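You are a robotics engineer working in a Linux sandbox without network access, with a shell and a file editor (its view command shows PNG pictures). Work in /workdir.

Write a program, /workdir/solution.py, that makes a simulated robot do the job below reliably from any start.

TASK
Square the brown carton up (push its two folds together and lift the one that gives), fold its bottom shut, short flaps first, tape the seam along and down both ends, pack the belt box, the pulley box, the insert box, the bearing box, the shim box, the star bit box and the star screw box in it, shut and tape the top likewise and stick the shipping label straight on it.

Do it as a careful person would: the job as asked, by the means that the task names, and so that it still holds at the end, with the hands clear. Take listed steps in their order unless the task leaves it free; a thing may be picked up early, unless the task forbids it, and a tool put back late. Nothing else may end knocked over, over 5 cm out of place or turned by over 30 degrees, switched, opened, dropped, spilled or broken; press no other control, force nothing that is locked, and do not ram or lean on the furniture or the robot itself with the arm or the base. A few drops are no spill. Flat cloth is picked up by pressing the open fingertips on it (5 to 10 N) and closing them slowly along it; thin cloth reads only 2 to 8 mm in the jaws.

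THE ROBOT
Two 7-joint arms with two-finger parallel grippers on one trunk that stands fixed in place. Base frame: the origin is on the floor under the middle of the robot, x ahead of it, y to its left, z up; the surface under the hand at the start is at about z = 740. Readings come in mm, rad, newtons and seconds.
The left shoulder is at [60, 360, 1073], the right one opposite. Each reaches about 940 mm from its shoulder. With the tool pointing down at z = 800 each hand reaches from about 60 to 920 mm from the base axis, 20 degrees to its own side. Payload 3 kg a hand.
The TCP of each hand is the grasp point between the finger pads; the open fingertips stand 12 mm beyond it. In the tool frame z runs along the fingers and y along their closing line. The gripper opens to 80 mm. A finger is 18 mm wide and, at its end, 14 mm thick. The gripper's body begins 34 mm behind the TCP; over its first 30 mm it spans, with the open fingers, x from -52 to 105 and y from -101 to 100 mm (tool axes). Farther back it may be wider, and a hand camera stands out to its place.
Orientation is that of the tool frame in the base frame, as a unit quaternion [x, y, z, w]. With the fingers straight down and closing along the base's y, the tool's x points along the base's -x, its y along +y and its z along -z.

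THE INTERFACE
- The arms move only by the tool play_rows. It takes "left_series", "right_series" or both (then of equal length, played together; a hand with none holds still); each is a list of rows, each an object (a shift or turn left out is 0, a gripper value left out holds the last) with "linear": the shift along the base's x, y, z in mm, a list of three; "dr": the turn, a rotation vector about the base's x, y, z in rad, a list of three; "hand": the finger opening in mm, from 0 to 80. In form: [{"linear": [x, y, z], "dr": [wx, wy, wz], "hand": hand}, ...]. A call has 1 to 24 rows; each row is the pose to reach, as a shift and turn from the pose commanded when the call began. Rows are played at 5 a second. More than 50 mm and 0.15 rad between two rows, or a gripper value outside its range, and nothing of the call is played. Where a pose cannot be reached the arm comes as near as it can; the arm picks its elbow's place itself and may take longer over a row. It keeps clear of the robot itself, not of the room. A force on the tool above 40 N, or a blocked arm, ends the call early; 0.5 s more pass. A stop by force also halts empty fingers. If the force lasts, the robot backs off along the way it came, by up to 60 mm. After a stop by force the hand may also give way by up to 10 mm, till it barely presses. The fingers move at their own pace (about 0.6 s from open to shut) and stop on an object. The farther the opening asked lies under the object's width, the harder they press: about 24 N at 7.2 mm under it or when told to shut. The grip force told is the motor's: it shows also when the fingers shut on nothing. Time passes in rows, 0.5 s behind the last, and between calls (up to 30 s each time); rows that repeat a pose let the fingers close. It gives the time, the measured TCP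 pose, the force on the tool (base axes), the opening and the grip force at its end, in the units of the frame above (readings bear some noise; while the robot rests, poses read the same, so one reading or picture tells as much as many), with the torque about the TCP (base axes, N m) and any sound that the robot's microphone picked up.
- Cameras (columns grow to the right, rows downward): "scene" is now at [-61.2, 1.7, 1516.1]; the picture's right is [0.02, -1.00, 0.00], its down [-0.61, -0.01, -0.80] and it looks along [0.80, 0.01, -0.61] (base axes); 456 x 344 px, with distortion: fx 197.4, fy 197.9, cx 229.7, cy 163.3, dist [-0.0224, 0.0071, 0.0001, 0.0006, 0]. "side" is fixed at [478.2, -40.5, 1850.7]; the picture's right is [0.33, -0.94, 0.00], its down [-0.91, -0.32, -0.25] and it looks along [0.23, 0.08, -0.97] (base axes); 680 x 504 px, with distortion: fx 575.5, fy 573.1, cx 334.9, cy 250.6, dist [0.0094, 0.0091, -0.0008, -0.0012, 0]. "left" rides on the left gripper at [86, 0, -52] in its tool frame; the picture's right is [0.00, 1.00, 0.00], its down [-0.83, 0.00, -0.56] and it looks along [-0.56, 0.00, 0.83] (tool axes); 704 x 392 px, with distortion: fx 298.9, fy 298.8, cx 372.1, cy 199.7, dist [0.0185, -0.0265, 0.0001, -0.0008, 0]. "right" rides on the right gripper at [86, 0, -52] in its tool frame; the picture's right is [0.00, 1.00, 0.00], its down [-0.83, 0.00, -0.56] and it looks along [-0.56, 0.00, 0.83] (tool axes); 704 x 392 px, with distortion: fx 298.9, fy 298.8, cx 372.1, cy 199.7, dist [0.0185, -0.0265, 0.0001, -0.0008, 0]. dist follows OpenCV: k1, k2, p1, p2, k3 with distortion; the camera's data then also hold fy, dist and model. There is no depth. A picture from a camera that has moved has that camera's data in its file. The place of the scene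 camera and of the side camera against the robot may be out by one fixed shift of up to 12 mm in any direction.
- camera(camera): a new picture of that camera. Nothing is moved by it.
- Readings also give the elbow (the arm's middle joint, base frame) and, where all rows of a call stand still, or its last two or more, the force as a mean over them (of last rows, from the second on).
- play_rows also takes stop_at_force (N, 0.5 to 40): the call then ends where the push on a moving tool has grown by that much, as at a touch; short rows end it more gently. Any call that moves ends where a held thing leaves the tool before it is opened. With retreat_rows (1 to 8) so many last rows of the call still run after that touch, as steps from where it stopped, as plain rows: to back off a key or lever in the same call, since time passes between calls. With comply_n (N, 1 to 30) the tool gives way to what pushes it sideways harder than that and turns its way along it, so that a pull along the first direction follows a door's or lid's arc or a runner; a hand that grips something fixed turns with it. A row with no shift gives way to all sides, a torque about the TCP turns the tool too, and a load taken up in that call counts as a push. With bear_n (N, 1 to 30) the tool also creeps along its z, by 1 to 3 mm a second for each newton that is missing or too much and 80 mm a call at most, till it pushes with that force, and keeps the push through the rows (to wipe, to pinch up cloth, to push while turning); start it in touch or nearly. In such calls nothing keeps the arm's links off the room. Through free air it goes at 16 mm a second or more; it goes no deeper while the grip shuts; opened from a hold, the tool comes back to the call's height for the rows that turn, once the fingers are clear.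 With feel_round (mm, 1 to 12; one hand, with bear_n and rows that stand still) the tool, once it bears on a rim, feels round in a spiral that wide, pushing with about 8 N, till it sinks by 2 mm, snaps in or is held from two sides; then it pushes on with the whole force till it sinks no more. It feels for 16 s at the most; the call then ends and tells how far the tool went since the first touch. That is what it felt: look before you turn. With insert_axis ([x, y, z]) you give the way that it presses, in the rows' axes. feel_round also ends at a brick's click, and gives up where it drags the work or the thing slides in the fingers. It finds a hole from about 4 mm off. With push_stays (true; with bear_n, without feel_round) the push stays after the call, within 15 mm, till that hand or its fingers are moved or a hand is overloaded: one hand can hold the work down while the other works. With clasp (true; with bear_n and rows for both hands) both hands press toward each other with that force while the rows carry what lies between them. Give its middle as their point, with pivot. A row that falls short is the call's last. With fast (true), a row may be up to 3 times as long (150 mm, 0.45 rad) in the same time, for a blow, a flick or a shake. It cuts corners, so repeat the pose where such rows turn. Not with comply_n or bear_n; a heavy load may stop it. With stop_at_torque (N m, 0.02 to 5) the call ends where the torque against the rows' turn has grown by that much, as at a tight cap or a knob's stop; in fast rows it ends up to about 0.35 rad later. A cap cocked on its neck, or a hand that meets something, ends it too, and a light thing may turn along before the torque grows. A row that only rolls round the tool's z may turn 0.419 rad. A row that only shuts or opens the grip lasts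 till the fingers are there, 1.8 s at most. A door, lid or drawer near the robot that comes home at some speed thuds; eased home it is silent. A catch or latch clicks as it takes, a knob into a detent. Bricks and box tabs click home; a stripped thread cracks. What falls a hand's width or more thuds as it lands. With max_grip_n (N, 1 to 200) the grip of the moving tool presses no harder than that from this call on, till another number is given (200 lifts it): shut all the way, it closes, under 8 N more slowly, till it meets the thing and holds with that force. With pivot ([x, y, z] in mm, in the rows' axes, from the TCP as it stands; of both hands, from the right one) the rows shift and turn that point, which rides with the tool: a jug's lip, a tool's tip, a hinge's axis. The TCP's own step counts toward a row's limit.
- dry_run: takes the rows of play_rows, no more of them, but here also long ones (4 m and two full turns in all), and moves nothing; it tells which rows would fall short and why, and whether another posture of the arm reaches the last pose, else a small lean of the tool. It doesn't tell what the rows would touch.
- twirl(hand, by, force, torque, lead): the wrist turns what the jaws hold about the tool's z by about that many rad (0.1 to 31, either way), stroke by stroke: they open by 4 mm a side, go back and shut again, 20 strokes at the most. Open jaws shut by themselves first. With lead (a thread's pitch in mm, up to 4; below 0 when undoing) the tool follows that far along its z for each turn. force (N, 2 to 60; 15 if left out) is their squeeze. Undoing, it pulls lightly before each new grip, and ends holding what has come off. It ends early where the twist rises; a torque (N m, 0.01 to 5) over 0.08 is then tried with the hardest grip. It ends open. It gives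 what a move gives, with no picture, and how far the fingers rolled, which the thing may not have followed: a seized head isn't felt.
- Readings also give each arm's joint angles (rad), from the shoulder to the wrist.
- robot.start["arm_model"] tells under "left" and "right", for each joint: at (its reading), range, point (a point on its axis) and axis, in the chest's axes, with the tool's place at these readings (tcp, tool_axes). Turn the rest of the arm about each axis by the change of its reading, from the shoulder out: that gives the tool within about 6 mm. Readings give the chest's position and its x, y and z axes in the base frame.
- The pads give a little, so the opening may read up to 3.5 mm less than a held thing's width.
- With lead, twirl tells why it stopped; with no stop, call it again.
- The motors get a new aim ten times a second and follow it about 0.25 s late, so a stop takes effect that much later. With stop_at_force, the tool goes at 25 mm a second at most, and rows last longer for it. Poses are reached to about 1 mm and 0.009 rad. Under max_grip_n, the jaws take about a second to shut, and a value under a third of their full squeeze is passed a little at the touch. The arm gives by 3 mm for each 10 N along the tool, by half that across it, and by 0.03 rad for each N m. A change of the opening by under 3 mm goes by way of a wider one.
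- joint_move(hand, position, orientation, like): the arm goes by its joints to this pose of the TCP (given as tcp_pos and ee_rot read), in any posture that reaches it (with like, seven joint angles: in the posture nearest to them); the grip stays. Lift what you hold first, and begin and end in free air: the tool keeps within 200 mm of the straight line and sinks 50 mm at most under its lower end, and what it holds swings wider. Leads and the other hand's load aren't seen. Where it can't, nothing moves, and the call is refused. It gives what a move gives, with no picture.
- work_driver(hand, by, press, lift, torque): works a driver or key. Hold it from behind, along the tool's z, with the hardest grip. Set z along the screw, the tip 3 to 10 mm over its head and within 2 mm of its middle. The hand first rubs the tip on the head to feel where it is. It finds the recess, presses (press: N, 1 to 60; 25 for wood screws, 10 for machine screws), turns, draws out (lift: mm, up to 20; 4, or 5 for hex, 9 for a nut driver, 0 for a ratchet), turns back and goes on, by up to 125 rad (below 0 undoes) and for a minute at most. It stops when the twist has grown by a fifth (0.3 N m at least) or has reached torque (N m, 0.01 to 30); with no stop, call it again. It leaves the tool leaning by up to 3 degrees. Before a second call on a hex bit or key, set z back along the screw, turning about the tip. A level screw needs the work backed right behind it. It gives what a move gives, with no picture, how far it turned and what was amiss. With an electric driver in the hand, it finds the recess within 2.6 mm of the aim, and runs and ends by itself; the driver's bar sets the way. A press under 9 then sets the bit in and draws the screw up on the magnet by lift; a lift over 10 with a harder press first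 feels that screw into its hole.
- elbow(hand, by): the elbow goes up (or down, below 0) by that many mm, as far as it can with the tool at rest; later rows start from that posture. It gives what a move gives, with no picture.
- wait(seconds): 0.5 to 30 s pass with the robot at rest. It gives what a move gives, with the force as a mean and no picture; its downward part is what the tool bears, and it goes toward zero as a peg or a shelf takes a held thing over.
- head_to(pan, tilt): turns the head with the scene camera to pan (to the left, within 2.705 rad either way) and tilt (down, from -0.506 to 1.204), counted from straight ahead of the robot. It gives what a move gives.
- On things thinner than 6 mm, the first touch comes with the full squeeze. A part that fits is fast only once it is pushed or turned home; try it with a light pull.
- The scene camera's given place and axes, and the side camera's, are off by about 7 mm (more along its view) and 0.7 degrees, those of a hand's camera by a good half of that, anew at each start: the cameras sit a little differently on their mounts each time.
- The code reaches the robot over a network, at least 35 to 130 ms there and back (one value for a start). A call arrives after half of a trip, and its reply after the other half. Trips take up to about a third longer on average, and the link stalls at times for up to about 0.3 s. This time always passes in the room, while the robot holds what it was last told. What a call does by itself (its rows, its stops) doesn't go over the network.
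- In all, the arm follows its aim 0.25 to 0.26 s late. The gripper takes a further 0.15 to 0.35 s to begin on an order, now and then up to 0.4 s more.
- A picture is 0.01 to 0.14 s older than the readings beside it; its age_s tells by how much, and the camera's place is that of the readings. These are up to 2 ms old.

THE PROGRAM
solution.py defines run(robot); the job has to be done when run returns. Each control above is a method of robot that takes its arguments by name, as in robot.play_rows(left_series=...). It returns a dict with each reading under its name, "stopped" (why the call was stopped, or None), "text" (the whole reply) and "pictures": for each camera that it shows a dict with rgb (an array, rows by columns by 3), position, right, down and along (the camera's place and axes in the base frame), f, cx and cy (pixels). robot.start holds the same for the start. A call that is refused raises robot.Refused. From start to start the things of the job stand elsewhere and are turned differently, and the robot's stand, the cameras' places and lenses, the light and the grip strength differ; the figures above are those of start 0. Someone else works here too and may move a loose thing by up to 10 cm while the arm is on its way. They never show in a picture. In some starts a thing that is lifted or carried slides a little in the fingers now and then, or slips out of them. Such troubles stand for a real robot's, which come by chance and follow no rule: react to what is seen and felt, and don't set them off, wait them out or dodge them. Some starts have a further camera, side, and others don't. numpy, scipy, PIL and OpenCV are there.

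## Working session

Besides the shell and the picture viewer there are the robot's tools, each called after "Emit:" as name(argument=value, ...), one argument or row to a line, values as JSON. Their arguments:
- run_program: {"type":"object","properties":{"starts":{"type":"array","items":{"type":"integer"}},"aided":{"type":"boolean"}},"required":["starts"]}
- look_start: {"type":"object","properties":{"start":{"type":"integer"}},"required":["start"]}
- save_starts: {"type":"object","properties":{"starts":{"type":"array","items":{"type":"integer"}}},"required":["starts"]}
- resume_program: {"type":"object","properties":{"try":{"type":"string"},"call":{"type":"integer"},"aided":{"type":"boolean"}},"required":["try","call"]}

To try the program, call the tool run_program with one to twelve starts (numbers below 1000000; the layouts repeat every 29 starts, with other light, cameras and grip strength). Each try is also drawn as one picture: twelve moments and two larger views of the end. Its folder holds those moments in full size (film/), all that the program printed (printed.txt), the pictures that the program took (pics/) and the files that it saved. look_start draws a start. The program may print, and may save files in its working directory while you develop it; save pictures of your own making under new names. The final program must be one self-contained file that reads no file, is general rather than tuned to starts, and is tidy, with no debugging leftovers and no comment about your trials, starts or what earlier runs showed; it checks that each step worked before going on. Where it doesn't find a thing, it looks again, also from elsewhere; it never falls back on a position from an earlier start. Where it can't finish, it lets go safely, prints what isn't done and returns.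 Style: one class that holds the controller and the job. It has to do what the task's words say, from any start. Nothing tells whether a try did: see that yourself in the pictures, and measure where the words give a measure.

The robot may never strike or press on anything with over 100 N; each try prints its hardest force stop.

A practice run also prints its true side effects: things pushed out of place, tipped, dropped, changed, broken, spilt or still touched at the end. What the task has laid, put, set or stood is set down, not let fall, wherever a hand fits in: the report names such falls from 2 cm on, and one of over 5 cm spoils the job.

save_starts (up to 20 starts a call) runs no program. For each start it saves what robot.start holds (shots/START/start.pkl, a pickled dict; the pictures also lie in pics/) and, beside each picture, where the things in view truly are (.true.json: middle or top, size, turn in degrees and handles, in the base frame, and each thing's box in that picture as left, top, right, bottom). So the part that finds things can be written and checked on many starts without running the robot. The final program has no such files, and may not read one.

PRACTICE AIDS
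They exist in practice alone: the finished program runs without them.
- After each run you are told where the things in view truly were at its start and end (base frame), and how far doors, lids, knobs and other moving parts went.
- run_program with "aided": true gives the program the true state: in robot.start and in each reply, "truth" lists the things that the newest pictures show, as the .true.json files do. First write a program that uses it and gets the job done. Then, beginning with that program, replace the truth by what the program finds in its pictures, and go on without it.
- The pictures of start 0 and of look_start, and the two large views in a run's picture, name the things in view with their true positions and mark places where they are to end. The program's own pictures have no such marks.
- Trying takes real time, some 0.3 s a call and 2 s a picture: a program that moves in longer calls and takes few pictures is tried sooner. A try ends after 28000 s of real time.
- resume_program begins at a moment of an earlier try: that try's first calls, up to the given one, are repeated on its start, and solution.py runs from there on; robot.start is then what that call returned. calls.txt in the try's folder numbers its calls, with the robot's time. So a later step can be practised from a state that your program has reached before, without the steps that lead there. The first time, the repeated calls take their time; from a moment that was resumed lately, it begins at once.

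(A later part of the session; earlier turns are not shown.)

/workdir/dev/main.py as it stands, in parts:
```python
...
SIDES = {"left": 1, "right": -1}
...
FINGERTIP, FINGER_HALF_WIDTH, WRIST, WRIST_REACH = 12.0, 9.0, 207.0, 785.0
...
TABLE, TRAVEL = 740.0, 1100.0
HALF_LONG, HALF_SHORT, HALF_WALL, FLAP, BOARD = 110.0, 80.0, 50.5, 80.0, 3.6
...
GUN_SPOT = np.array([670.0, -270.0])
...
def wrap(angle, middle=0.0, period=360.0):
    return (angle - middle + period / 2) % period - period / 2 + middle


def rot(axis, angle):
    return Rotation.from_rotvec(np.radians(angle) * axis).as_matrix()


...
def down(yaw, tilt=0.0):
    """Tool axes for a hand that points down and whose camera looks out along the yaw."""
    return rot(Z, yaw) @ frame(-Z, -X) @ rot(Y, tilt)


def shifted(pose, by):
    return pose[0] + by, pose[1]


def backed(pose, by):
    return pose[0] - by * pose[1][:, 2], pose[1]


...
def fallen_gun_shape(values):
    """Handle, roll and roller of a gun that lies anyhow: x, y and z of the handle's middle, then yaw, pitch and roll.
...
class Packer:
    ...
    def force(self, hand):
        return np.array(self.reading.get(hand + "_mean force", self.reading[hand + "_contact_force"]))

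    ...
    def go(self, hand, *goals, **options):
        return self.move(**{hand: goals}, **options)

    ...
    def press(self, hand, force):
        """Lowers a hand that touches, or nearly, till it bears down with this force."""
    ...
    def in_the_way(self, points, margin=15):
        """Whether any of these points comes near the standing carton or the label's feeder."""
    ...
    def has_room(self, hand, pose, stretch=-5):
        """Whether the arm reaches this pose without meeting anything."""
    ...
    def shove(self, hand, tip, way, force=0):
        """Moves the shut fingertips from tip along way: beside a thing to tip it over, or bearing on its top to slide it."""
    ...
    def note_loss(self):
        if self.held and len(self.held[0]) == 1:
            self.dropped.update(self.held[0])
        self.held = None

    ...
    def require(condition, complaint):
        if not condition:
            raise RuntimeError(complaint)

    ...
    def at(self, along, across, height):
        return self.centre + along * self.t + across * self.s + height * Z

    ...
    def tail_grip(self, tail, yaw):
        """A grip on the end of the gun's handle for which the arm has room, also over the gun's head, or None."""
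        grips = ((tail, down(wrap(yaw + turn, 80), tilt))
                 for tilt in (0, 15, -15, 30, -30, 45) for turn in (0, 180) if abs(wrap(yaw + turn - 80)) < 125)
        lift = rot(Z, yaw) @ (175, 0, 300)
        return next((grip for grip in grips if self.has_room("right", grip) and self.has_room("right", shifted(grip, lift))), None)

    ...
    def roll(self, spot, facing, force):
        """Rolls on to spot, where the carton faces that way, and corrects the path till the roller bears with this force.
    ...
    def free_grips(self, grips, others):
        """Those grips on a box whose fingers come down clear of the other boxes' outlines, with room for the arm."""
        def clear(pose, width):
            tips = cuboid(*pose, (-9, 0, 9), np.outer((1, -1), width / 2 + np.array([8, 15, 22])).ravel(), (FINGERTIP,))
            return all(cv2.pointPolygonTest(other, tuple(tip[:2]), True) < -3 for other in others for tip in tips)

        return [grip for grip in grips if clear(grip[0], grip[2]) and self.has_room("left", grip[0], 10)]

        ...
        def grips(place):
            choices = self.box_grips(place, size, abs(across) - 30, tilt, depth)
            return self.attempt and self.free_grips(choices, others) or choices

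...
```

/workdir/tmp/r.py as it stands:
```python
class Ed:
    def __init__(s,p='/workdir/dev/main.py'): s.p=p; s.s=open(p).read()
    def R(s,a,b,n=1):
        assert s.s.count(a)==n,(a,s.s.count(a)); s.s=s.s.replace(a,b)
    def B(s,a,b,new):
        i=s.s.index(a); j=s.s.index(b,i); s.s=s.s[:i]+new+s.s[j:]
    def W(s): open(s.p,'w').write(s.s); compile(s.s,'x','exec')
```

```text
truly, at the start (base frame, mm): brown carton middle [725.0, 130.0, 742.0], turned -90.0 degrees; belt box middle [710.0, 320.0, 754.0], turned -92.0 degrees; brown carton inside top [680.0, 130.0, 823.0], turned -90.0 degrees; pulley box middle [800.0, 310.0, 755.0], turned -86.0 degrees; insert box middle [625.0, 315.0, 751.0], turned -87.0 degrees; bearing box middle [640.0, 415.0, 754.0], turned -95.0 degrees; shim box middle [885.0, 340.0, 750.0], turned -88.0 degrees; star bit box middle [805.0, 415.0, 750.0], turned -94.0 degrees; star screw box middle [725.0, 420.0, 751.0], turned -84.0 degrees; shipping label middle [845.0, -380.0, 815.0], turned -90.0 degrees; brown carton back bottom flap middle [634.0, -30.0, 751.0], turned to 0.0 degrees (shut 90.0, open 0.0); brown carton right bottom flap middle [638.0, -60.0, 745.0], turned to -0.0 degrees (shut 90.0, open 0.0); brown carton back wall middle [725.0, -30.0, 751.0], turned to 178.0 degrees (shut 90.0, open 0.0); brown carton front bottom flap middle [634.0, 130.0, 742.0], turned to 0.0 degrees (shut 90.0, open 0.0); brown carton left bottom flap middle [638.0, 160.0, 748.0], turned to 0.0 degrees (shut 90.0, open 0.0); brown carton back top flap middle [816.0, -30.0, 751.0], turned to 0.0 degrees (shut 90.0, open 0.0)
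truly, at the end (base frame, mm): brown carton middle [651.0, -88.0, 792.0], turned 169.0 degrees; belt box middle [658.0, -40.0, 757.0], turned 79.0 degrees; brown carton inside top [667.0, -8.0, 748.0], turned 169.0 degrees; pulley box middle [672.0, 35.0, 758.0], turned -11.0 degrees; insert box middle [656.0, -44.0, 782.0], turned 79.0 degrees; bearing box middle [673.0, 32.0, 787.0], turned 169.0 degrees; shim box middle [658.0, -43.0, 803.0], turned 169.0 degrees; star bit box middle [670.0, 27.0, 811.0], turned -101.0 degrees; star screw box middle [658.0, -43.0, 824.0], turned 79.0 degrees; shipping label middle [614.0, -38.0, 845.0], turned -101.0 degrees; brown carton back top flap middle [671.0, 33.0, 843.0], turned to 89.9 degrees (shut 90.0, open 0.0); brown carton front top flap middle [659.0, -48.0, 843.0], turned to 90.1 degrees (shut 90.0, open 0.0); brown carton right top flap middle [595.0, 7.0, 839.0], turned to 89.8 degrees (shut 90.0, open 0.0); brown carton left top flap middle [735.0, -22.0, 839.0], turned to 89.8 degrees (shut 90.0, open 0.0); brown carton back wall middle [678.0, 73.0, 792.0], turned to 91.5 degrees (shut 90.0, open 0.0); brown carton right wall middle [555.0, 14.0, 792.0], turned to 88.5 degrees (shut 90.0, open 0.0)
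truly, parts that move: brown carton back bottom flap turns from 90 (shut) to 0 (open) degrees: 0 at the start, -42.2 to 90.3 on the way, 89.9 at the end; brown carton right bottom flap turns from 90 (shut) to 0 (open) degrees: -0 at the start, -6.6 to 95.5 on the way, 89.7 at the end; brown carton back wall turns from 90 (shut) to 0 (open) degrees: 178 at the start, 89.6 to 178 on the way, 91.5 at the end; brown carton front bottom flap turns from 90 (shut) to 0 (open) degrees: 0 at the start, -44.5 to 90.3 on the way, 90 at the end; brown carton left bottom flap turns from 90 (shut) to 0 (open) degrees: 0 at the start, -6.6 to 95.8 on the way, 89.7 at the end; brown carton back top flap turns from 90 (shut) to 0 (open) degrees: 0 at the start, -89.9 to 90.3 on the way, 89.9 at the end; brown carton left wall turns from 90 (shut) to 0 (open) degrees: 2 at the start, 2 to 135 on the way, 88.5 at the end; brown carton left top flap turns from 90 (shut) to 0 (open) degrees: 0 at the start, -38.1 to 95.3 on the way, 89.8 at the end
0@0 1@53 2@74 3@101 4@119 5@201 6@224 7@252 FAIL packing the belt box RuntimeError('the belt box lies too near the carton') [('<lambda>', 1426), ('pack', 1297), ('take_box', 1270), ('home_in', 532), ('<lambda>', 1270)] #263
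again 7@267    box v46 (80, 44, 28) [681.5 274.5  90.    0.8] 0 #282
   box v49 (80, 44, 28) [703.  318.   90.    0.8] 0 #300
8@319 9@338 10@358   #372 pack:1301 ['stopped in row 8 (left hand): the held thing left the tool; the commanded pose is now the measured one']
FAIL packing the bearing box RuntimeError('stopped in row 8 (left hand): the held thing left the tool; the commanded pose is now the measured one') [('<lambda>', 1426), ('pack', 1301), ('go', 284), ('move', 255)] #372
again 10@377    box v62 (44, 44, 28) [643.8 387.8 263.6   0.9] 0 #392
11@410 12@430 13@449 14@469 15@486 16@506 17@587 The carton is packed, taped and labelled.
100@643

start 14: the program ran to its end; ended at 1061 s after 585 calls; force stops 0; side effects: none; picture: runs/111_start14/film.png
truly, at the start (base frame, mm): brown carton middle [725.0, 130.0, 742.0], turned -90.0 degrees; belt box middle [710.0, 320.0, 754.0], turned -92.0 degrees; brown carton inside top [680.0, 130.0, 823.0], turned -90.0 degrees; pulley box middle [800.0, 310.0, 755.0], turned -86.0 degrees; insert box middle [625.0, 315.0, 751.0], turned -87.0 degrees; bearing box middle [640.0, 415.0, 754.0], turned -95.0 degrees; shim box middle [885.0, 340.0, 750.0], turned -88.0 degrees; star bit box middle [805.0, 415.0, 750.0], turned -94.0 degrees; star screw box middle [725.0, 420.0, 751.0], turned -84.0 degrees; shipping label middle [845.0, -380.0, 815.0], turned -90.0 degrees; brown carton back bottom flap middle [634.0, -30.0, 751.0], turned to 0.0 degrees (shut 90.0, open 0.0); brown carton back wall middle [725.0, -30.0, 751.0], turned to 178.0 degrees (shut 90.0, open 0.0); brown carton front bottom flap middle [634.0, 130.0, 742.0], turned to 0.0 degrees (shut 90.0, open 0.0); brown carton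 left bottom flap middle [638.0, 160.0, 748.0], turned to 0.0 degrees (shut 90.0, open 0.0); brown carton back top flap middle [816.0, -30.0, 751.0], turned to 0.0 degrees (shut 90.0, open 0.0); brown carton left wall middle [725.0, 160.0, 748.0], turned to 2.0 degrees (shut 90.0, open 0.0)
truly, at the end (base frame, mm): brown carton middle [651.0, -93.0, 792.0], turned 169.0 degrees; belt box middle [660.0, -40.0, 757.0], turned 79.0 degrees; brown carton inside top [667.0, -13.0, 748.0], turned 169.0 degrees; pulley box middle [674.0, 29.0, 759.0], turned 78.0 degrees; insert box middle [658.0, -47.0, 782.0], turned 78.0 degrees; bearing box middle [732.0, 314.0, 762.0], turned 93.0 degrees; shim box middle [885.0, 340.0, 750.0], turned -88.0 degrees; star bit box middle [805.0, 415.0, 750.0], turned -94.0 degrees; star screw box middle [725.0, 420.0, 751.0], turned -84.0 degrees; shipping label middle [845.0, -380.0, 815.0], turned -90.0 degrees; brown carton front top flap middle [645.0, -125.0, 868.0], turned to -52.1 degrees (shut 90.0, open 0.0); brown carton back top flap middle [690.0, 98.0, 869.0], turned to -50.4 degrees (shut 90.0, open 0.0); brown carton right top flap middle [524.0, 16.0, 861.0], turned to -57.4 degrees (shut 90.0, open 0.0); red tape gun middle [746.0, -242.0, 769.0], turned 2.0 degrees; brown carton back wall middle [683.0, 67.0, 792.0], turned to 90.1 degrees (shut 90.0, open 0.0); brown carton left top flap middle [790.0, -38.0, 878.0], turned to -18.8 degrees (shut 90.0, open 0.0)
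truly, parts that move: brown carton back bottom flap turns from 90 (shut) to 0 (open) degrees: 0 at the start, -41 to 90.3 on the way, 90 at the end; brown carton back wall turns from 90 (shut) to 0 (open) degrees: 178 at the start, 90.1 to 178 on the way, 90.1 at the end; brown carton front bottom flap turns from 90 (shut) to 0 (open) degrees: 0 at the start, -42.7 to 90.3 on the way, 90 at the end; brown carton left bottom flap turns from 90 (shut) to 0 (open) degrees: 0 at the start, -6.2 to 95.1 on the way, 89.7 at the end; brown carton back top flap turns from 90 (shut) to 0 (open) degrees: 0 at the start, -86.7 to 1.8 on the way, -50.4 at the end; brown carton left wall turns from 90 (shut) to 0 (open) degrees: 2 at the start, 2 to 135 on the way, 89.9 at the end; brown carton left top flap turns from 90 (shut) to 0 (open) degrees: 0 at the start, -36.2 to 0 on the way, -18.8 at the end; brown carton right wall turns from 90 (shut) to 0 (open) degrees: 2 at the start, 2 to 135 on the way, 89.9 at the end
0@0 1@53 2@74 3@101 4@119 5@201 6@224 7@252 8@272   #286 pack:1301 ['stopped in row 20 (left hand): the held thing left the tool; the commanded pose is now the measured one']
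FAIL packing the pulley box RuntimeError('stopped in row 20 (left hand): the held thing left the tool; the commanded pose is now the measured one') [('<lambda>', 1426), ('pack', 1301), ('go', 284), ('move', 255)] #286
again 8@291    box v48 (54, 54, 30) [726.4 315.1 178.9   1. ] 0 #306
9@324 10@344   #358 pack:1301 ['stopped in row 12 (left hand): the held thing left the tool; the commanded pose is now the measured one']
FAIL packing the bearing box RuntimeError('stopped in row 12 (left hand): the held thing left the tool; the commanded pose is now the measured one') [('<lambda>', 1426), ('pack', 1301), ('go', 284), ('move', 255)] #358
again 10@363    box v59 (44, 28, 44) [718.5 208.6 161.2   1. ] 0 #378
   box v62 (44, 28, 44) [725.5 243.9 182.6   1. ] 0 #391
   box v65 (44, 28, 44) [725.3 279.9 180.8   1. ] 0 #404
   box v68 (44, 28, 44) [724.9 315.3  -1.4   0.8] 0 #417
   box v71 (44, 28, 44) [726.4 349.  360.2   1. ] 0 #430
FAIL packing the bearing box RuntimeError('the fallen bearing box could not be put right') [('<lambda>', 1426), ('pack', 1293)] #434
again 10@437    box v76 (44, 28, 44) [727.6 315.2  -1.2   0.8] 0 #452
   box v79 (44, 28, 44) [728.9 349.4  -0.2   0.8] 0 #465
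   box v82 (44, 28, 44) [728.7 315.7  -1.6   0.9] 0 #478
   box v85 (44, 28, 44) [729.3 350.6  -0.1   0.8] 0 #491
   box v88 (44, 28, 44) [729.2 316.5   0.5   1. ] 0 #504
FAIL packing the bearing box RuntimeError('the fallen bearing box could not be put right') [('<lambda>', 1426), ('pack', 1293)] #508
again 10@511    box v93 (44, 28, 44) [729.9 351.4  -0.6   1. ] 0 #526
   box v96 (44, 28, 44) [729.9 316.4  -0.3   0.7] 0 #539
   box v99 (44, 28, 44) [731.  348.2   0.5   1. ] 0 #552
   box v102 (44, 28, 44) [731.4 314.1  -0.2   0.8] 0 #565
   box v105 (44, 28, 44) [732.2 347.4 180.4   0.9] 0 #578
FAIL packing the bearing box RuntimeError('the fallen bearing box could not be put right') [('<lambda>', 1426), ('pack', 1293)] #582
Stopped: the fallen bearing box could not be put right. Not done: packing the bearing box, packing the shim box, packing the star bit box, packing the star screw box, the top's short flaps, the top's long flaps, the top's tape, putting the tape gun back, the label.
100@585

start 15: the program ran to its end; ended at 1257 s after 666 calls; force stops 0; side effects: none; picture: runs/111_start15/film.png
truly, at the start (base frame, mm): brown carton middle [725.0, 130.0, 742.0], turned -90.0 degrees; belt box middle [710.0, 320.0, 754.0], turned -92.0 degrees; brown carton inside top [680.0, 130.0, 823.0], turned -90.0 degrees; pulley box middle [800.0, 310.0, 755.0], turned -86.0 degrees; insert box middle [625.0, 315.0, 751.0], turned -87.0 degrees; bearing box middle [640.0, 415.0, 754.0], turned -95.0 degrees; shim box middle [885.0, 340.0, 750.0], turned -88.0 degrees; star bit box middle [805.0, 415.0, 750.0], turned -94.0 degrees; star screw box middle [725.0, 420.0, 751.0], turned -84.0 degrees; shipping label middle [845.0, -380.0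, 815.0], turned -90.0 degrees; brown carton back bottom flap middle [634.0, -30.0, 751.0], turned to 0.0 degrees (shut 90.0, open 0.0); brown carton right bottom flap middle [638.0, -60.0, 745.0], turned to -0.0 degrees (shut 90.0, open 0.0); brown carton back wall middle [725.0, -30.0, 751.0], turned to 178.0 degrees (shut 90.0, open 0.0); brown carton front bottom flap middle [634.0, 130.0, 742.0], turned to 0.0 degrees (shut 90.0, open 0.0); brown carton back top flap middle [816.0, -30.0, 751.0], turned to 0.0 degrees (shut 90.0, open 0.0); brown carton left bottom flap middle [638.0, 160.0, 748.0], turned to 0.0 degrees (shut 90.0, open 0.0)
truly, at the end (base frame, mm): brown carton middle [654.0, -90.0, 792.0], turned 169.0 degrees; belt box middle [661.0, -38.0, 757.0], turned 79.0 degrees; brown carton inside top [669.0, -10.0, 748.0], turned 169.0 degrees; pulley box middle [675.0, 32.0, 758.0], turned -10.0 degrees; insert box middle [660.0, -43.0, 782.0], turned 79.0 degrees; bearing box middle [674.0, 32.0, 787.0], turned -100.0 degrees; shim box middle [661.0, -41.0, 803.0], turned 169.0 degrees; star bit box middle [672.0, 28.0, 811.0], turned -101.0 degrees; star screw box middle [661.0, -40.0, 824.0], turned 79.0 degrees; shipping label middle [621.0, -40.0, 845.0], turned -101.0 degrees; brown carton back top flap middle [674.0, 31.0, 843.0], turned to 89.8 degrees (shut 90.0, open 0.0); brown carton front top flap middle [661.0, -50.0, 843.0], turned to 90.0 degrees (shut 90.0, open 0.0); brown carton back wall middle [681.0, 71.0, 792.0], turned to 91.2 degrees (shut 90.0, open 0.0); brown carton left top flap middle [737.0, -23.0, 839.0], turned to 89.7 degrees (shut 90.0, open 0.0); brown carton right top flap middle [598.0, 5.0, 839.0], turned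 to 89.7 degrees (shut 90.0, open 0.0); brown carton left wall middle [777.0, -30.0, 792.0], turned to 88.8 degrees (shut 90.0, open 0.0)
truly, parts that move: brown carton back bottom flap turns from 90 (shut) to 0 (open) degrees: 0 at the start, -43.2 to 90.3 on the way, 90 at the end; brown carton right bottom flap turns from 90 (shut) to 0 (open) degrees: -0 at the start, -6 to 95.6 on the way, 89.7 at the end; brown carton back wall turns from 90 (shut) to 0 (open) degrees: 178 at the start, 90 to 178 on the way, 91.2 at the end; brown carton front bottom flap turns from 90 (shut) to 0 (open) degrees: 0 at the start, -43.3 to 90.3 on the way, 90 at the end; brown carton back top flap turns from 90 (shut) to 0 (open) degrees: 0 at the start, -88.7 to 90.3 on the way, 89.8 at the end; brown carton left bottom flap turns from 90 (shut) to 0 (open) degrees: 0 at the start, -7.3 to 95.4 on the way, 89.7 at the end; brown carton left wall turns from 90 (shut) to 0 (open) degrees: 2 at the start, 2 to 135 on the way, 88.8 at the end; brown carton left top flap turns from 90 (shut) to 0 (open) degrees: 0 at the start, -36.1 to 96.4 on the way, 89.7 at the end
0@0 1@53 2@74 3@101 4@119 5@203 6@227 7@255 FAIL packing the belt box RuntimeError('the belt box is not in the fingers') [('<lambda>', 1426), ('pack', 1297), ('take_box', 1275)] #268
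again 7@273 FAIL packing the belt box RuntimeError('the belt box lies too near the carton') [('<lambda>', 1426), ('pack', 1297), ('take_box', 1270), ('home_in', 532), ('<lambda>', 1270)] #284
again 7@286    box v49 (80, 44, 28) [714.9 254.8  83.    0.8] 0 #301
   box v52 (80, 44, 28) [713.8 321.7  84.    0.8] 0 #317
8@336 9@355   #370 pack:1301 ['heard: thud', 'stopped in row 6 (left hand): the held thing left the tool; the commanded pose is now the measured one']
FAIL packing the insert box RuntimeError('stopped in row 6 (left hand): the held thing left the tool; the commanded pose is now the measured one') [('<lambda>', 1426), ('pack', 1301), ('go', 284), ('move', 255)] #370
again 9@375    box v63 (62, 42, 22) [707.2 236.   77.9   1. ] 0 #390
10@410 11@429 12@452 13@471 14@491 15@508 16@528 17@608 The carton is packed, taped and labelled.
100@666

start 16: the program ran to its end; ended at 1055 s after 567 calls; force stops 0; side effects: none; picture: runs/111_start16/film.png
truly, at the start (base frame, mm): brown carton middle [725.0, 130.0, 742.0], turned -90.0 degrees; belt box middle [710.0, 320.0, 754.0], turned -92.0 degrees; brown carton inside top [680.0, 130.0, 823.0], turned -90.0 degrees; pulley box middle [800.0, 310.0, 755.0], turned -86.0 degrees; insert box middle [625.0, 315.0, 751.0], turned -87.0 degrees; bearing box middle [640.0, 415.0, 754.0], turned -95.0 degrees; shim box middle [885.0, 340.0, 750.0], turned -88.0 degrees; star bit box middle [805.0, 415.0, 750.0], turned -94.0 degrees; star screw box middle [725.0, 420.0, 751.0], turned -84.0 degrees; shipping label middle [845.0, -380.0, 815.0], turned -90.0 degrees; brown carton back bottom flap middle [634.0, -30.0, 751.0], turned to 0.0 degrees (shut 90.0, open 0.0); brown carton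 right bottom flap middle [638.0, -60.0, 745.0], turned to -0.0 degrees (shut 90.0, open 0.0); brown carton back wall middle [725.0, -30.0, 751.0], turned to 178.0 degrees (shut 90.0, open 0.0); brown carton front bottom flap middle [634.0, 130.0, 742.0], turned to 0.0 degrees (shut 90.0, open 0.0); brown carton left bottom flap middle [638.0, 160.0, 748.0], turned to 0.0 degrees (shut 90.0, open 0.0); brown carton left wall middle [725.0, 160.0, 748.0], turned to 2.0 degrees (shut 90.0, open 0.0)
truly, at the end (base frame, mm): brown carton middle [653.0, -89.0, 792.0], turned 169.0 degrees; belt box middle [660.0, -42.0, 757.0], turned 79.0 degrees; brown carton inside top [669.0, -9.0, 748.0], turned 169.0 degrees; pulley box middle [674.0, 33.0, 758.0], turned -11.0 degrees; insert box middle [660.0, -47.0, 782.0], turned 79.0 degrees; bearing box middle [675.0, 32.0, 787.0], turned -101.0 degrees; shim box middle [661.0, -43.0, 803.0], turned 169.0 degrees; star bit box middle [674.0, 29.0, 811.0], turned -101.0 degrees; star screw box middle [660.0, -42.0, 824.0], turned 79.0 degrees; shipping label middle [615.0, -40.0, 845.0], turned -100.0 degrees; brown carton back top flap middle [673.0, 33.0, 843.0], turned to 89.9 degrees (shut 90.0, open 0.0); brown carton front top flap middle [661.0, -49.0, 843.0], turned to 90.1 degrees (shut 90.0, open 0.0); brown carton right top flap middle [597.0, 7.0, 839.0], turned to 89.8 degrees (shut 90.0, open 0.0); brown carton left top flap middle [736.0, -23.0, 839.0], turned to 89.8 degrees (shut 90.0, open 0.0); brown carton back wall middle [680.0, 73.0, 792.0], turned to 91.6 degrees (shut 90.0, open 0.0); brown carton right wall middle [557.0, 14.0, 792.0], turned to 88.4 degrees (shut 90.0, open 0.0)
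truly, parts that move: brown carton back bottom flap turns from 90 (shut) to 0 (open) degrees: 0 at the start, -42.6 to 90.3 on the way, 90 at the end; brown carton right bottom flap turns from 90 (shut) to 0 (open) degrees: -0 at the start, -5.8 to 95.7 on the way, 89.7 at the end; brown carton back wall turns from 90 (shut) to 0 (open) degrees: 178 at the start, 45 to 178 on the way, 91.6 at the end; brown carton front bottom flap turns from 90 (shut) to 0 (open) degrees: 0 at the start, -42.3 to 90.3 on the way, 90 at the end; brown carton left bottom flap turns from 90 (shut) to 0 (open) degrees: 0 at the start, -7.3 to 96 on the way, 89.7 at the end; brown carton left wall turns from 90 (shut) to 0 (open) degrees: 2 at the start, 2 to 135 on the way, 88.4 at the end; brown carton left top flap turns from 90 (shut) to 0 (open) degrees: 0 at the start, -35.7 to 96.1 on the way, 89.8 at the end; brown carton right wall turns from 90 (shut) to 0 (open) degrees: 2 at the start, 2 to 135 on the way, 88.4 at the end
0@0 1@53 2@74 3@101 4@119 5@203 6@226 7@254 8@274 9@293 10@313 11@332 12@355 13@374 14@394 15@411 16@431 17@509 The carton is packed, taped and labelled.
100@567

start 17: the program ran to its end; ended at 1199 s after 667 calls; force stops 0; side effects: none; picture: runs/111_start17/film.png
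truly, at the start (base frame, mm): brown carton middle [725.0, 130.0, 742.0], turned -90.0 degrees; belt box middle [710.0, 320.0, 754.0], turned -92.0 degrees; brown carton inside top [680.0, 130.0, 823.0], turned -90.0 degrees; pulley box middle [800.0, 310.0, 755.0], turned -86.0 degrees; insert box middle [625.0, 315.0, 751.0], turned -87.0 degrees; bearing box middle [640.0, 415.0, 754.0], turned -95.0 degrees; shim box middle [885.0, 340.0, 750.0], turned -88.0 degrees; star bit box middle [805.0, 415.0, 750.0], turned -94.0 degrees; star screw box middle [725.0, 420.0, 751.0], turned -84.0 degrees; shipping label middle [845.0, -380.0, 815.0], turned -90.0 degrees; brown carton back bottom flap middle [634.0, -30.0, 751.0], turned to 0.0 degrees (shut 90.0, open 0.0); brown carton right bottom flap middle [638.0, -60.0, 745.0], turned to -0.0 degrees (shut 90.0, open 0.0); brown carton back wall middle [725.0, -30.0, 751.0], turned to 178.0 degrees (shut 90.0, open 0.0); brown carton front bottom flap middle [634.0, 130.0, 742.0], turned to 0.0 degrees (shut 90.0, open 0.0); brown carton left bottom flap middle [638.0, 160.0, 748.0], turned to 0.0 degrees (shut 90.0, open 0.0); red tape gun middle [744.0, -241.0, 769.0], turned 2.0 degrees
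truly, at the end (base frame, mm): brown carton middle [652.0, -92.0, 792.0], turned 168.0 degrees; belt box middle [660.0, -36.0, 757.0], turned 78.0 degrees; brown carton inside top [668.0, -12.0, 748.0], turned 168.0 degrees; pulley box middle [674.0, 31.0, 758.0], turned -11.0 degrees; insert box middle [659.0, -45.0, 782.0], turned 78.0 degrees; bearing box middle [672.0, 27.0, 787.0], turned -101.0 degrees; shim box middle [658.0, -45.0, 803.0], turned 167.0 degrees; star bit box middle [673.0, 26.0, 811.0], turned -102.0 degrees; star screw box middle [659.0, -43.0, 824.0], turned 77.0 degrees; shipping label middle [618.0, -40.0, 845.0], turned -102.0 degrees; brown carton front top flap middle [660.0, -53.0, 843.0], turned to 90.0 degrees (shut 90.0, open 0.0); brown carton back top flap middle [672.0, 29.0, 843.0], turned to 89.8 degrees (shut 90.0, open 0.0); brown carton left top flap middle [736.0, -27.0, 839.0], turned to 89.7 degrees (shut 90.0, open 0.0); brown carton right top flap middle [597.0, 4.0, 839.0], turned to 89.7 degrees (shut 90.0, open 0.0); brown carton back wall middle [681.0, 69.0, 792.0], turned to 91.7 degrees (shut 90.0, open 0.0); brown carton right wall middle [557.0, 11.0, 792.0], turned to 88.3 degrees (shut 90.0, open 0.0)
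truly, parts that move: brown carton back bottom flap turns from 90 (shut) to 0 (open) degrees: 0 at the start, -42.7 to 90.3 on the way, 90 at the end; brown carton right bottom flap turns from 90 (shut) to 0 (open) degrees: -0 at the start, -5.4 to 95.8 on the way, 89.7 at the end; brown carton back wall turns from 90 (shut) to 0 (open) degrees: 178 at the start, 45 to 178 on the way, 91.7 at the end; brown carton front bottom flap turns from 90 (shut) to 0 (open) degrees: 0 at the start, -42.6 to 90.3 on the way, 90 at the end; brown carton left bottom flap turns from 90 (shut) to 0 (open) degrees: 0 at the start, -6.9 to 95.5 on the way, 89.7 at the end; brown carton left wall turns from 90 (shut) to 0 (open) degrees: 2 at the start, 2 to 135 on the way, 88.3 at the end; brown carton left top flap turns from 90 (shut) to 0 (open) degrees: 0 at the start, -37 to 94.4 on the way, 89.7 at the end; brown carton right wall turns from 90 (shut) to 0 (open) degrees: 2 at the start, 2 to 135 on the way, 88.3 at the end
0@0 1@53 2@74 3@101 4@119 5@200 6@223 7@251 FAIL packing the belt box RuntimeError('the belt box lies too near the carton') [('<lambda>', 1426), ('pack', 1297), ('take_box', 1270), ('home_in', 532), ('<lambda>', 1270)] #268
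again 7@270    box v48 (80, 44, 28) [723.9 237.   85.    0.8] 0 #285
   box v51 (80, 44, 28) [715.7 309.5  86.    0.8] 0 #301
   box v54 (80, 44, 28) [716.7 315.5  87.    0.8] 0 #317
8@336 9@355 10@375 11@394 12@417 13@436 14@456 15@473 16@493 FAIL the top's tape RuntimeError('the gun has turned in the fingers') [('seal', 1135), ('tape_seam', 1092), ('start_tape', 1072), ('measure_gun', 1521), ('measure_gun', 1034)] #515
again 16@524 17@609 The carton is packed, taped and labelled.
100@667
```

```bash
cd /workdir; cp dev/main.py dev/main_111.py; cat > tmp/e.py <<'E'
from r import Ed
e=Ed()
e.B('''    def shove(self, hand, tip, way, force=0):''','''    def note_loss(self):''','''    def slide(self, hand, top, way, force):
        """Slides a thing along way with the shut fingertips, which bear on its top with this force."""
        leans = (rot(rot(Z, toward) @ Y, -lean) @ down(-yaw * SIDES[hand])
                 for lean in (0, 15, 30, 45, 60) for toward in range(0, 360, 30) for yaw in (90, 45, 135, 0))
        poses = ((top - FINGERTIP * axes[:, 2], axes) for axes in leans)
        pose = next((pose for pose in poses if all(self.has_room(hand, shifted(pose, by))
                                                   for by in (0, way, 130 * Z - 120 * pose[1][:, 2]))), None)
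        self.require(pose, "what fell lies out of reach")
        self.go(hand, (*shifted(backed(pose, 120), 130 * Z), 0), backed(pose, 120), backed(pose, 50))
        if self.go(hand, shifted(pose, -1.5 * force * Z), touch=3):
            self.press(hand, force)
            self.go(hand, shifted(self.aim[hand], way), touch=15)
        self.go(hand, backed(self.aim[hand], 120), shifted(backed(self.aim[hand], 120), 130 * Z))

    def tip_over(self, hand, edge, push, yaw):
        """Rolls a thing onto its side with the shut fingertips, which bear on its top just behind the leading edge.

        Tells whether the hand had room for that."""
        height = edge[2] - TABLE
        arc = [edge - height * Z + rot(np.cross(Z, push), angle) @ (height * Z - 6 * push) for angle in range(0, 51, 5)]
        for lean in (0, 15, -15, 30, -30):
            axes = rot(push, lean) @ down(yaw)
            overhang = np.abs(push @ axes) @ (FINGER_HALF_WIDTH, FINGER_THICKNESS, 0) * push - FINGERTIP * axes[:, 2]
            poses = [(point + overhang, axes) for point in arc]
            if all(self.has_room(hand, shifted(pose, rise * Z)) for pose in (poses[0], poses[-1]) for rise in (0, 45, 90)):
                self.go(hand, (*shifted(poses[0], 200 * Z), 0), shifted(poses[0], 20 * Z))
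                if self.go(hand, shifted(poses[0], -8 * Z), step=2, touch=2):
                    sunk = self.aim[hand][0][2] - poses[0][0][2] - 2
                    self.go(hand, *[shifted(pose, sunk * Z) for pose in poses], step=4)
                self.go(hand, shifted(self.aim[hand], 200 * Z))
                return True
        return False

''')
e.R("FINGERTIP, FINGER_HALF_WIDTH, WRIST, WRIST_REACH = 12.0, 9.0, 207.0, 785.0","FINGERTIP, FINGER_HALF_WIDTH, FINGER_THICKNESS = 12.0, 9.0, 14.0\nWRIST, WRIST_REACH = 207.0, 785.0")
e.B('''        if abs(hub[2]) < 0.7:
            push = np.r_[-hub''','''        elif grip:
            self.dangle_gun''','''        if along > HALF_LONG and across > -110:
            self.slide("right", top, self.at(along, -150, roll[2]) - roll, 14)
        elif on_edge:
            pushes = [sign * np.r_[hub[:2], 0] / np.linalg.norm(hub[:2]) for sign in (-1, 1)]
            if not any(not self.in_the_way(fallen_gun_shape(values).reshape(-1, 3) + 110 * push)
                       and self.tip_over("right", top + 24 * push, push, wrap(values[3], 80)) for push in pushes):
                self.slide("right", top, np.r_[GUN_SPOT + (60, -20) - roll[:2], 0], 8)
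''')
e.R('''        grip = self.tail_grip(tail, values[3])
''','''        grip, on_edge = self.tail_grip(tail, values[3]), abs(hub[2]) < 0.7
        top = roll + (54 if on_edge else 28) * Z
''')
e.R('''self.shove("right", roll + 28 * Z, way, 14)''','''self.slide("right", top, way, 14)''')
e.B('''            top, push = np.r_[place[:2], TABLE + lying[2]]''','''        raise RuntimeError("the fallen %s could not be put right" % name)''','''            top = np.r_[place[:2], TABLE + lying[2]]
            if lying == size and self.free_grips(grips(place), others):
                return others
            if lying == size or not self.lay_box_flat(top, lying, place[2], others):
                self.slide("left", top, self.way_into_the_open(place, grips, others, 0 if lying == size else 280), 5)
''')
e.R('''    def way_into_the_open(self''','''    def lay_box_flat(self, top, lying, yaw, others):
        """Tips a box that stands on a narrow face over to the side with more room; tells whether the hand could do that."""
        def room(push):
            landing = top + (lying[1] + lying[2]) / 2 * push
            clear = [-cv2.pointPolygonTest(other, tuple(landing[:2]), True) for other in others]
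            return min(*clear, 60, landing[0] - 540) + 0.1 * min((landing - self.centre) @ self.s, 330)

        pushes = sorted((sign * rot(Z, yaw) @ Y for sign in (1, -1)), key=room, reverse=True)
        return self.tip_over("left", top + lying[1] / 2 * pushes[0], pushes[0], wrap(yaw + 90, -90, 180)) or \\
            self.tip_over("left", top + lying[1] / 2 * pushes[0], pushes[0], wrap(yaw, -90, 180))

    def way_into_the_open(self''')
e.R('''        pushes = sorted((sign * rot(Z, yaw) @ Y for sign in (1, -1)), key=room, reverse=True)
        return self.tip_over("left", top + lying[1] / 2 * pushes[0], pushes[0], wrap(yaw + 90, -90, 180)) or \\
            self.tip_over("left", top + lying[1] / 2 * pushes[0], pushes[0], wrap(yaw, -90, 180))
''','''        push = max(rot(Z, yaw) @ Y, rot(Z, yaw) @ -Y, key=room)
        return any(self.tip_over("left", top + lying[1] / 2 * push, push, wrap(yaw + turn, -90, 180)) for turn in (90, 0))
''')
e.R('''        """Tries a step up to four times, letting go in between; gives what went wrong if it never worked."""
        for self.attempt in range(4):''','''        """Tries a step up to six times, letting go in between; gives what went wrong if it never worked."""
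        for self.attempt in range(6):''')
e.W()
E
PYTHONPATH=tmp python3 tmp/e.py; grep -n "shove" dev/main.py; cat dev/x7.py; grep -n "^43[4-7] " runs/111_start14/log.txt | cut -c1-150
```

```text
class G(Dev):
    todo=None
    def take_box(s,name,colour,size,grips):
        r=super().take_box(name,colour,size,grips)
        if DROPS.get(colour):
            across,z,extra=DROPS[colour].pop(0); grip,lean,w=r; side=np.sign([b[3] for b in BOXES if b[1]==colour][0])
            ax=down(s.yaw-90*side,lean); print('drop',colour,across,z)
            s.go('left',shifted(grip,55*Z),(s.at(-60,300,830),down(-90 if side>0 else -30,lean)),(s.at(-60,300,830),ax),(s.at(0,240,z),ax),(s.at(0,across,z),down(s.yaw-90*side,lean+extra)))
            try: s.fingers(80,'left')
            except Exception as e: print(e)
            s.note_loss(); raise RuntimeError('dropped')
        return r
    def shows_in_carton(s,colour):
        r=super().shows_in_carton(colour); print('   in carton',r); return r
    def pack(s,*a):
        super().pack(*a); print('   stacks',np.array([s.stacks[1],s.stacks[-1]])-744)
def run(robot):
    p = G(Proxy(robot)); vars(p).update(pickle.loads(STATE)); p.aim={h:p.pose(h) for h in HANDS}; p.work(); p.watch()
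DROPS=dict(black=[(185,950,-10),(175,950,20)],green=[(175,950,0),(240,950,20)],blue=[(240,950,20),(150,950,0)],yellow=[(200,950,20)],white=[(240,950,20),(200,950,25)],orange=[(240,950,20)],red=[(110,950,0)])
484:434 shove:354 t811 [ 724.9  337.6 1038.5] F[0.6 0.6 0.3] g0.0 | [ 559.6 -398.4 1100.3] F[ 0.3  0.5 -0.8] g79.5 Tz0.01 
485:435 open_idle_fingers:1402 t813 [ 725.   337.2 1038.6] F[-0.1  0.1 -0. ] g16.1 | [ 559.4 -398.7 1100.3] F[ 0.2 -0.   0.1] g79.5 Tz-0.03 
486:436 park:319 t815 [ 560.2  330.1 1100.7] F[0.5 0.3 1. ] g16.1 | [ 559.3 -398.7 1100.3] F[ 0.1 -1.  -0.4] g79.5 Tz-0.01 
487:437 park:319 t817 [ 560.4  330.2 1100.5] F[ 0.2 -0.3  0.6] g16.1 | [ 559.8 -330.9 1099.8] F[ 0.  -0.2  0.5] g79.5 Tz-0.01 
```

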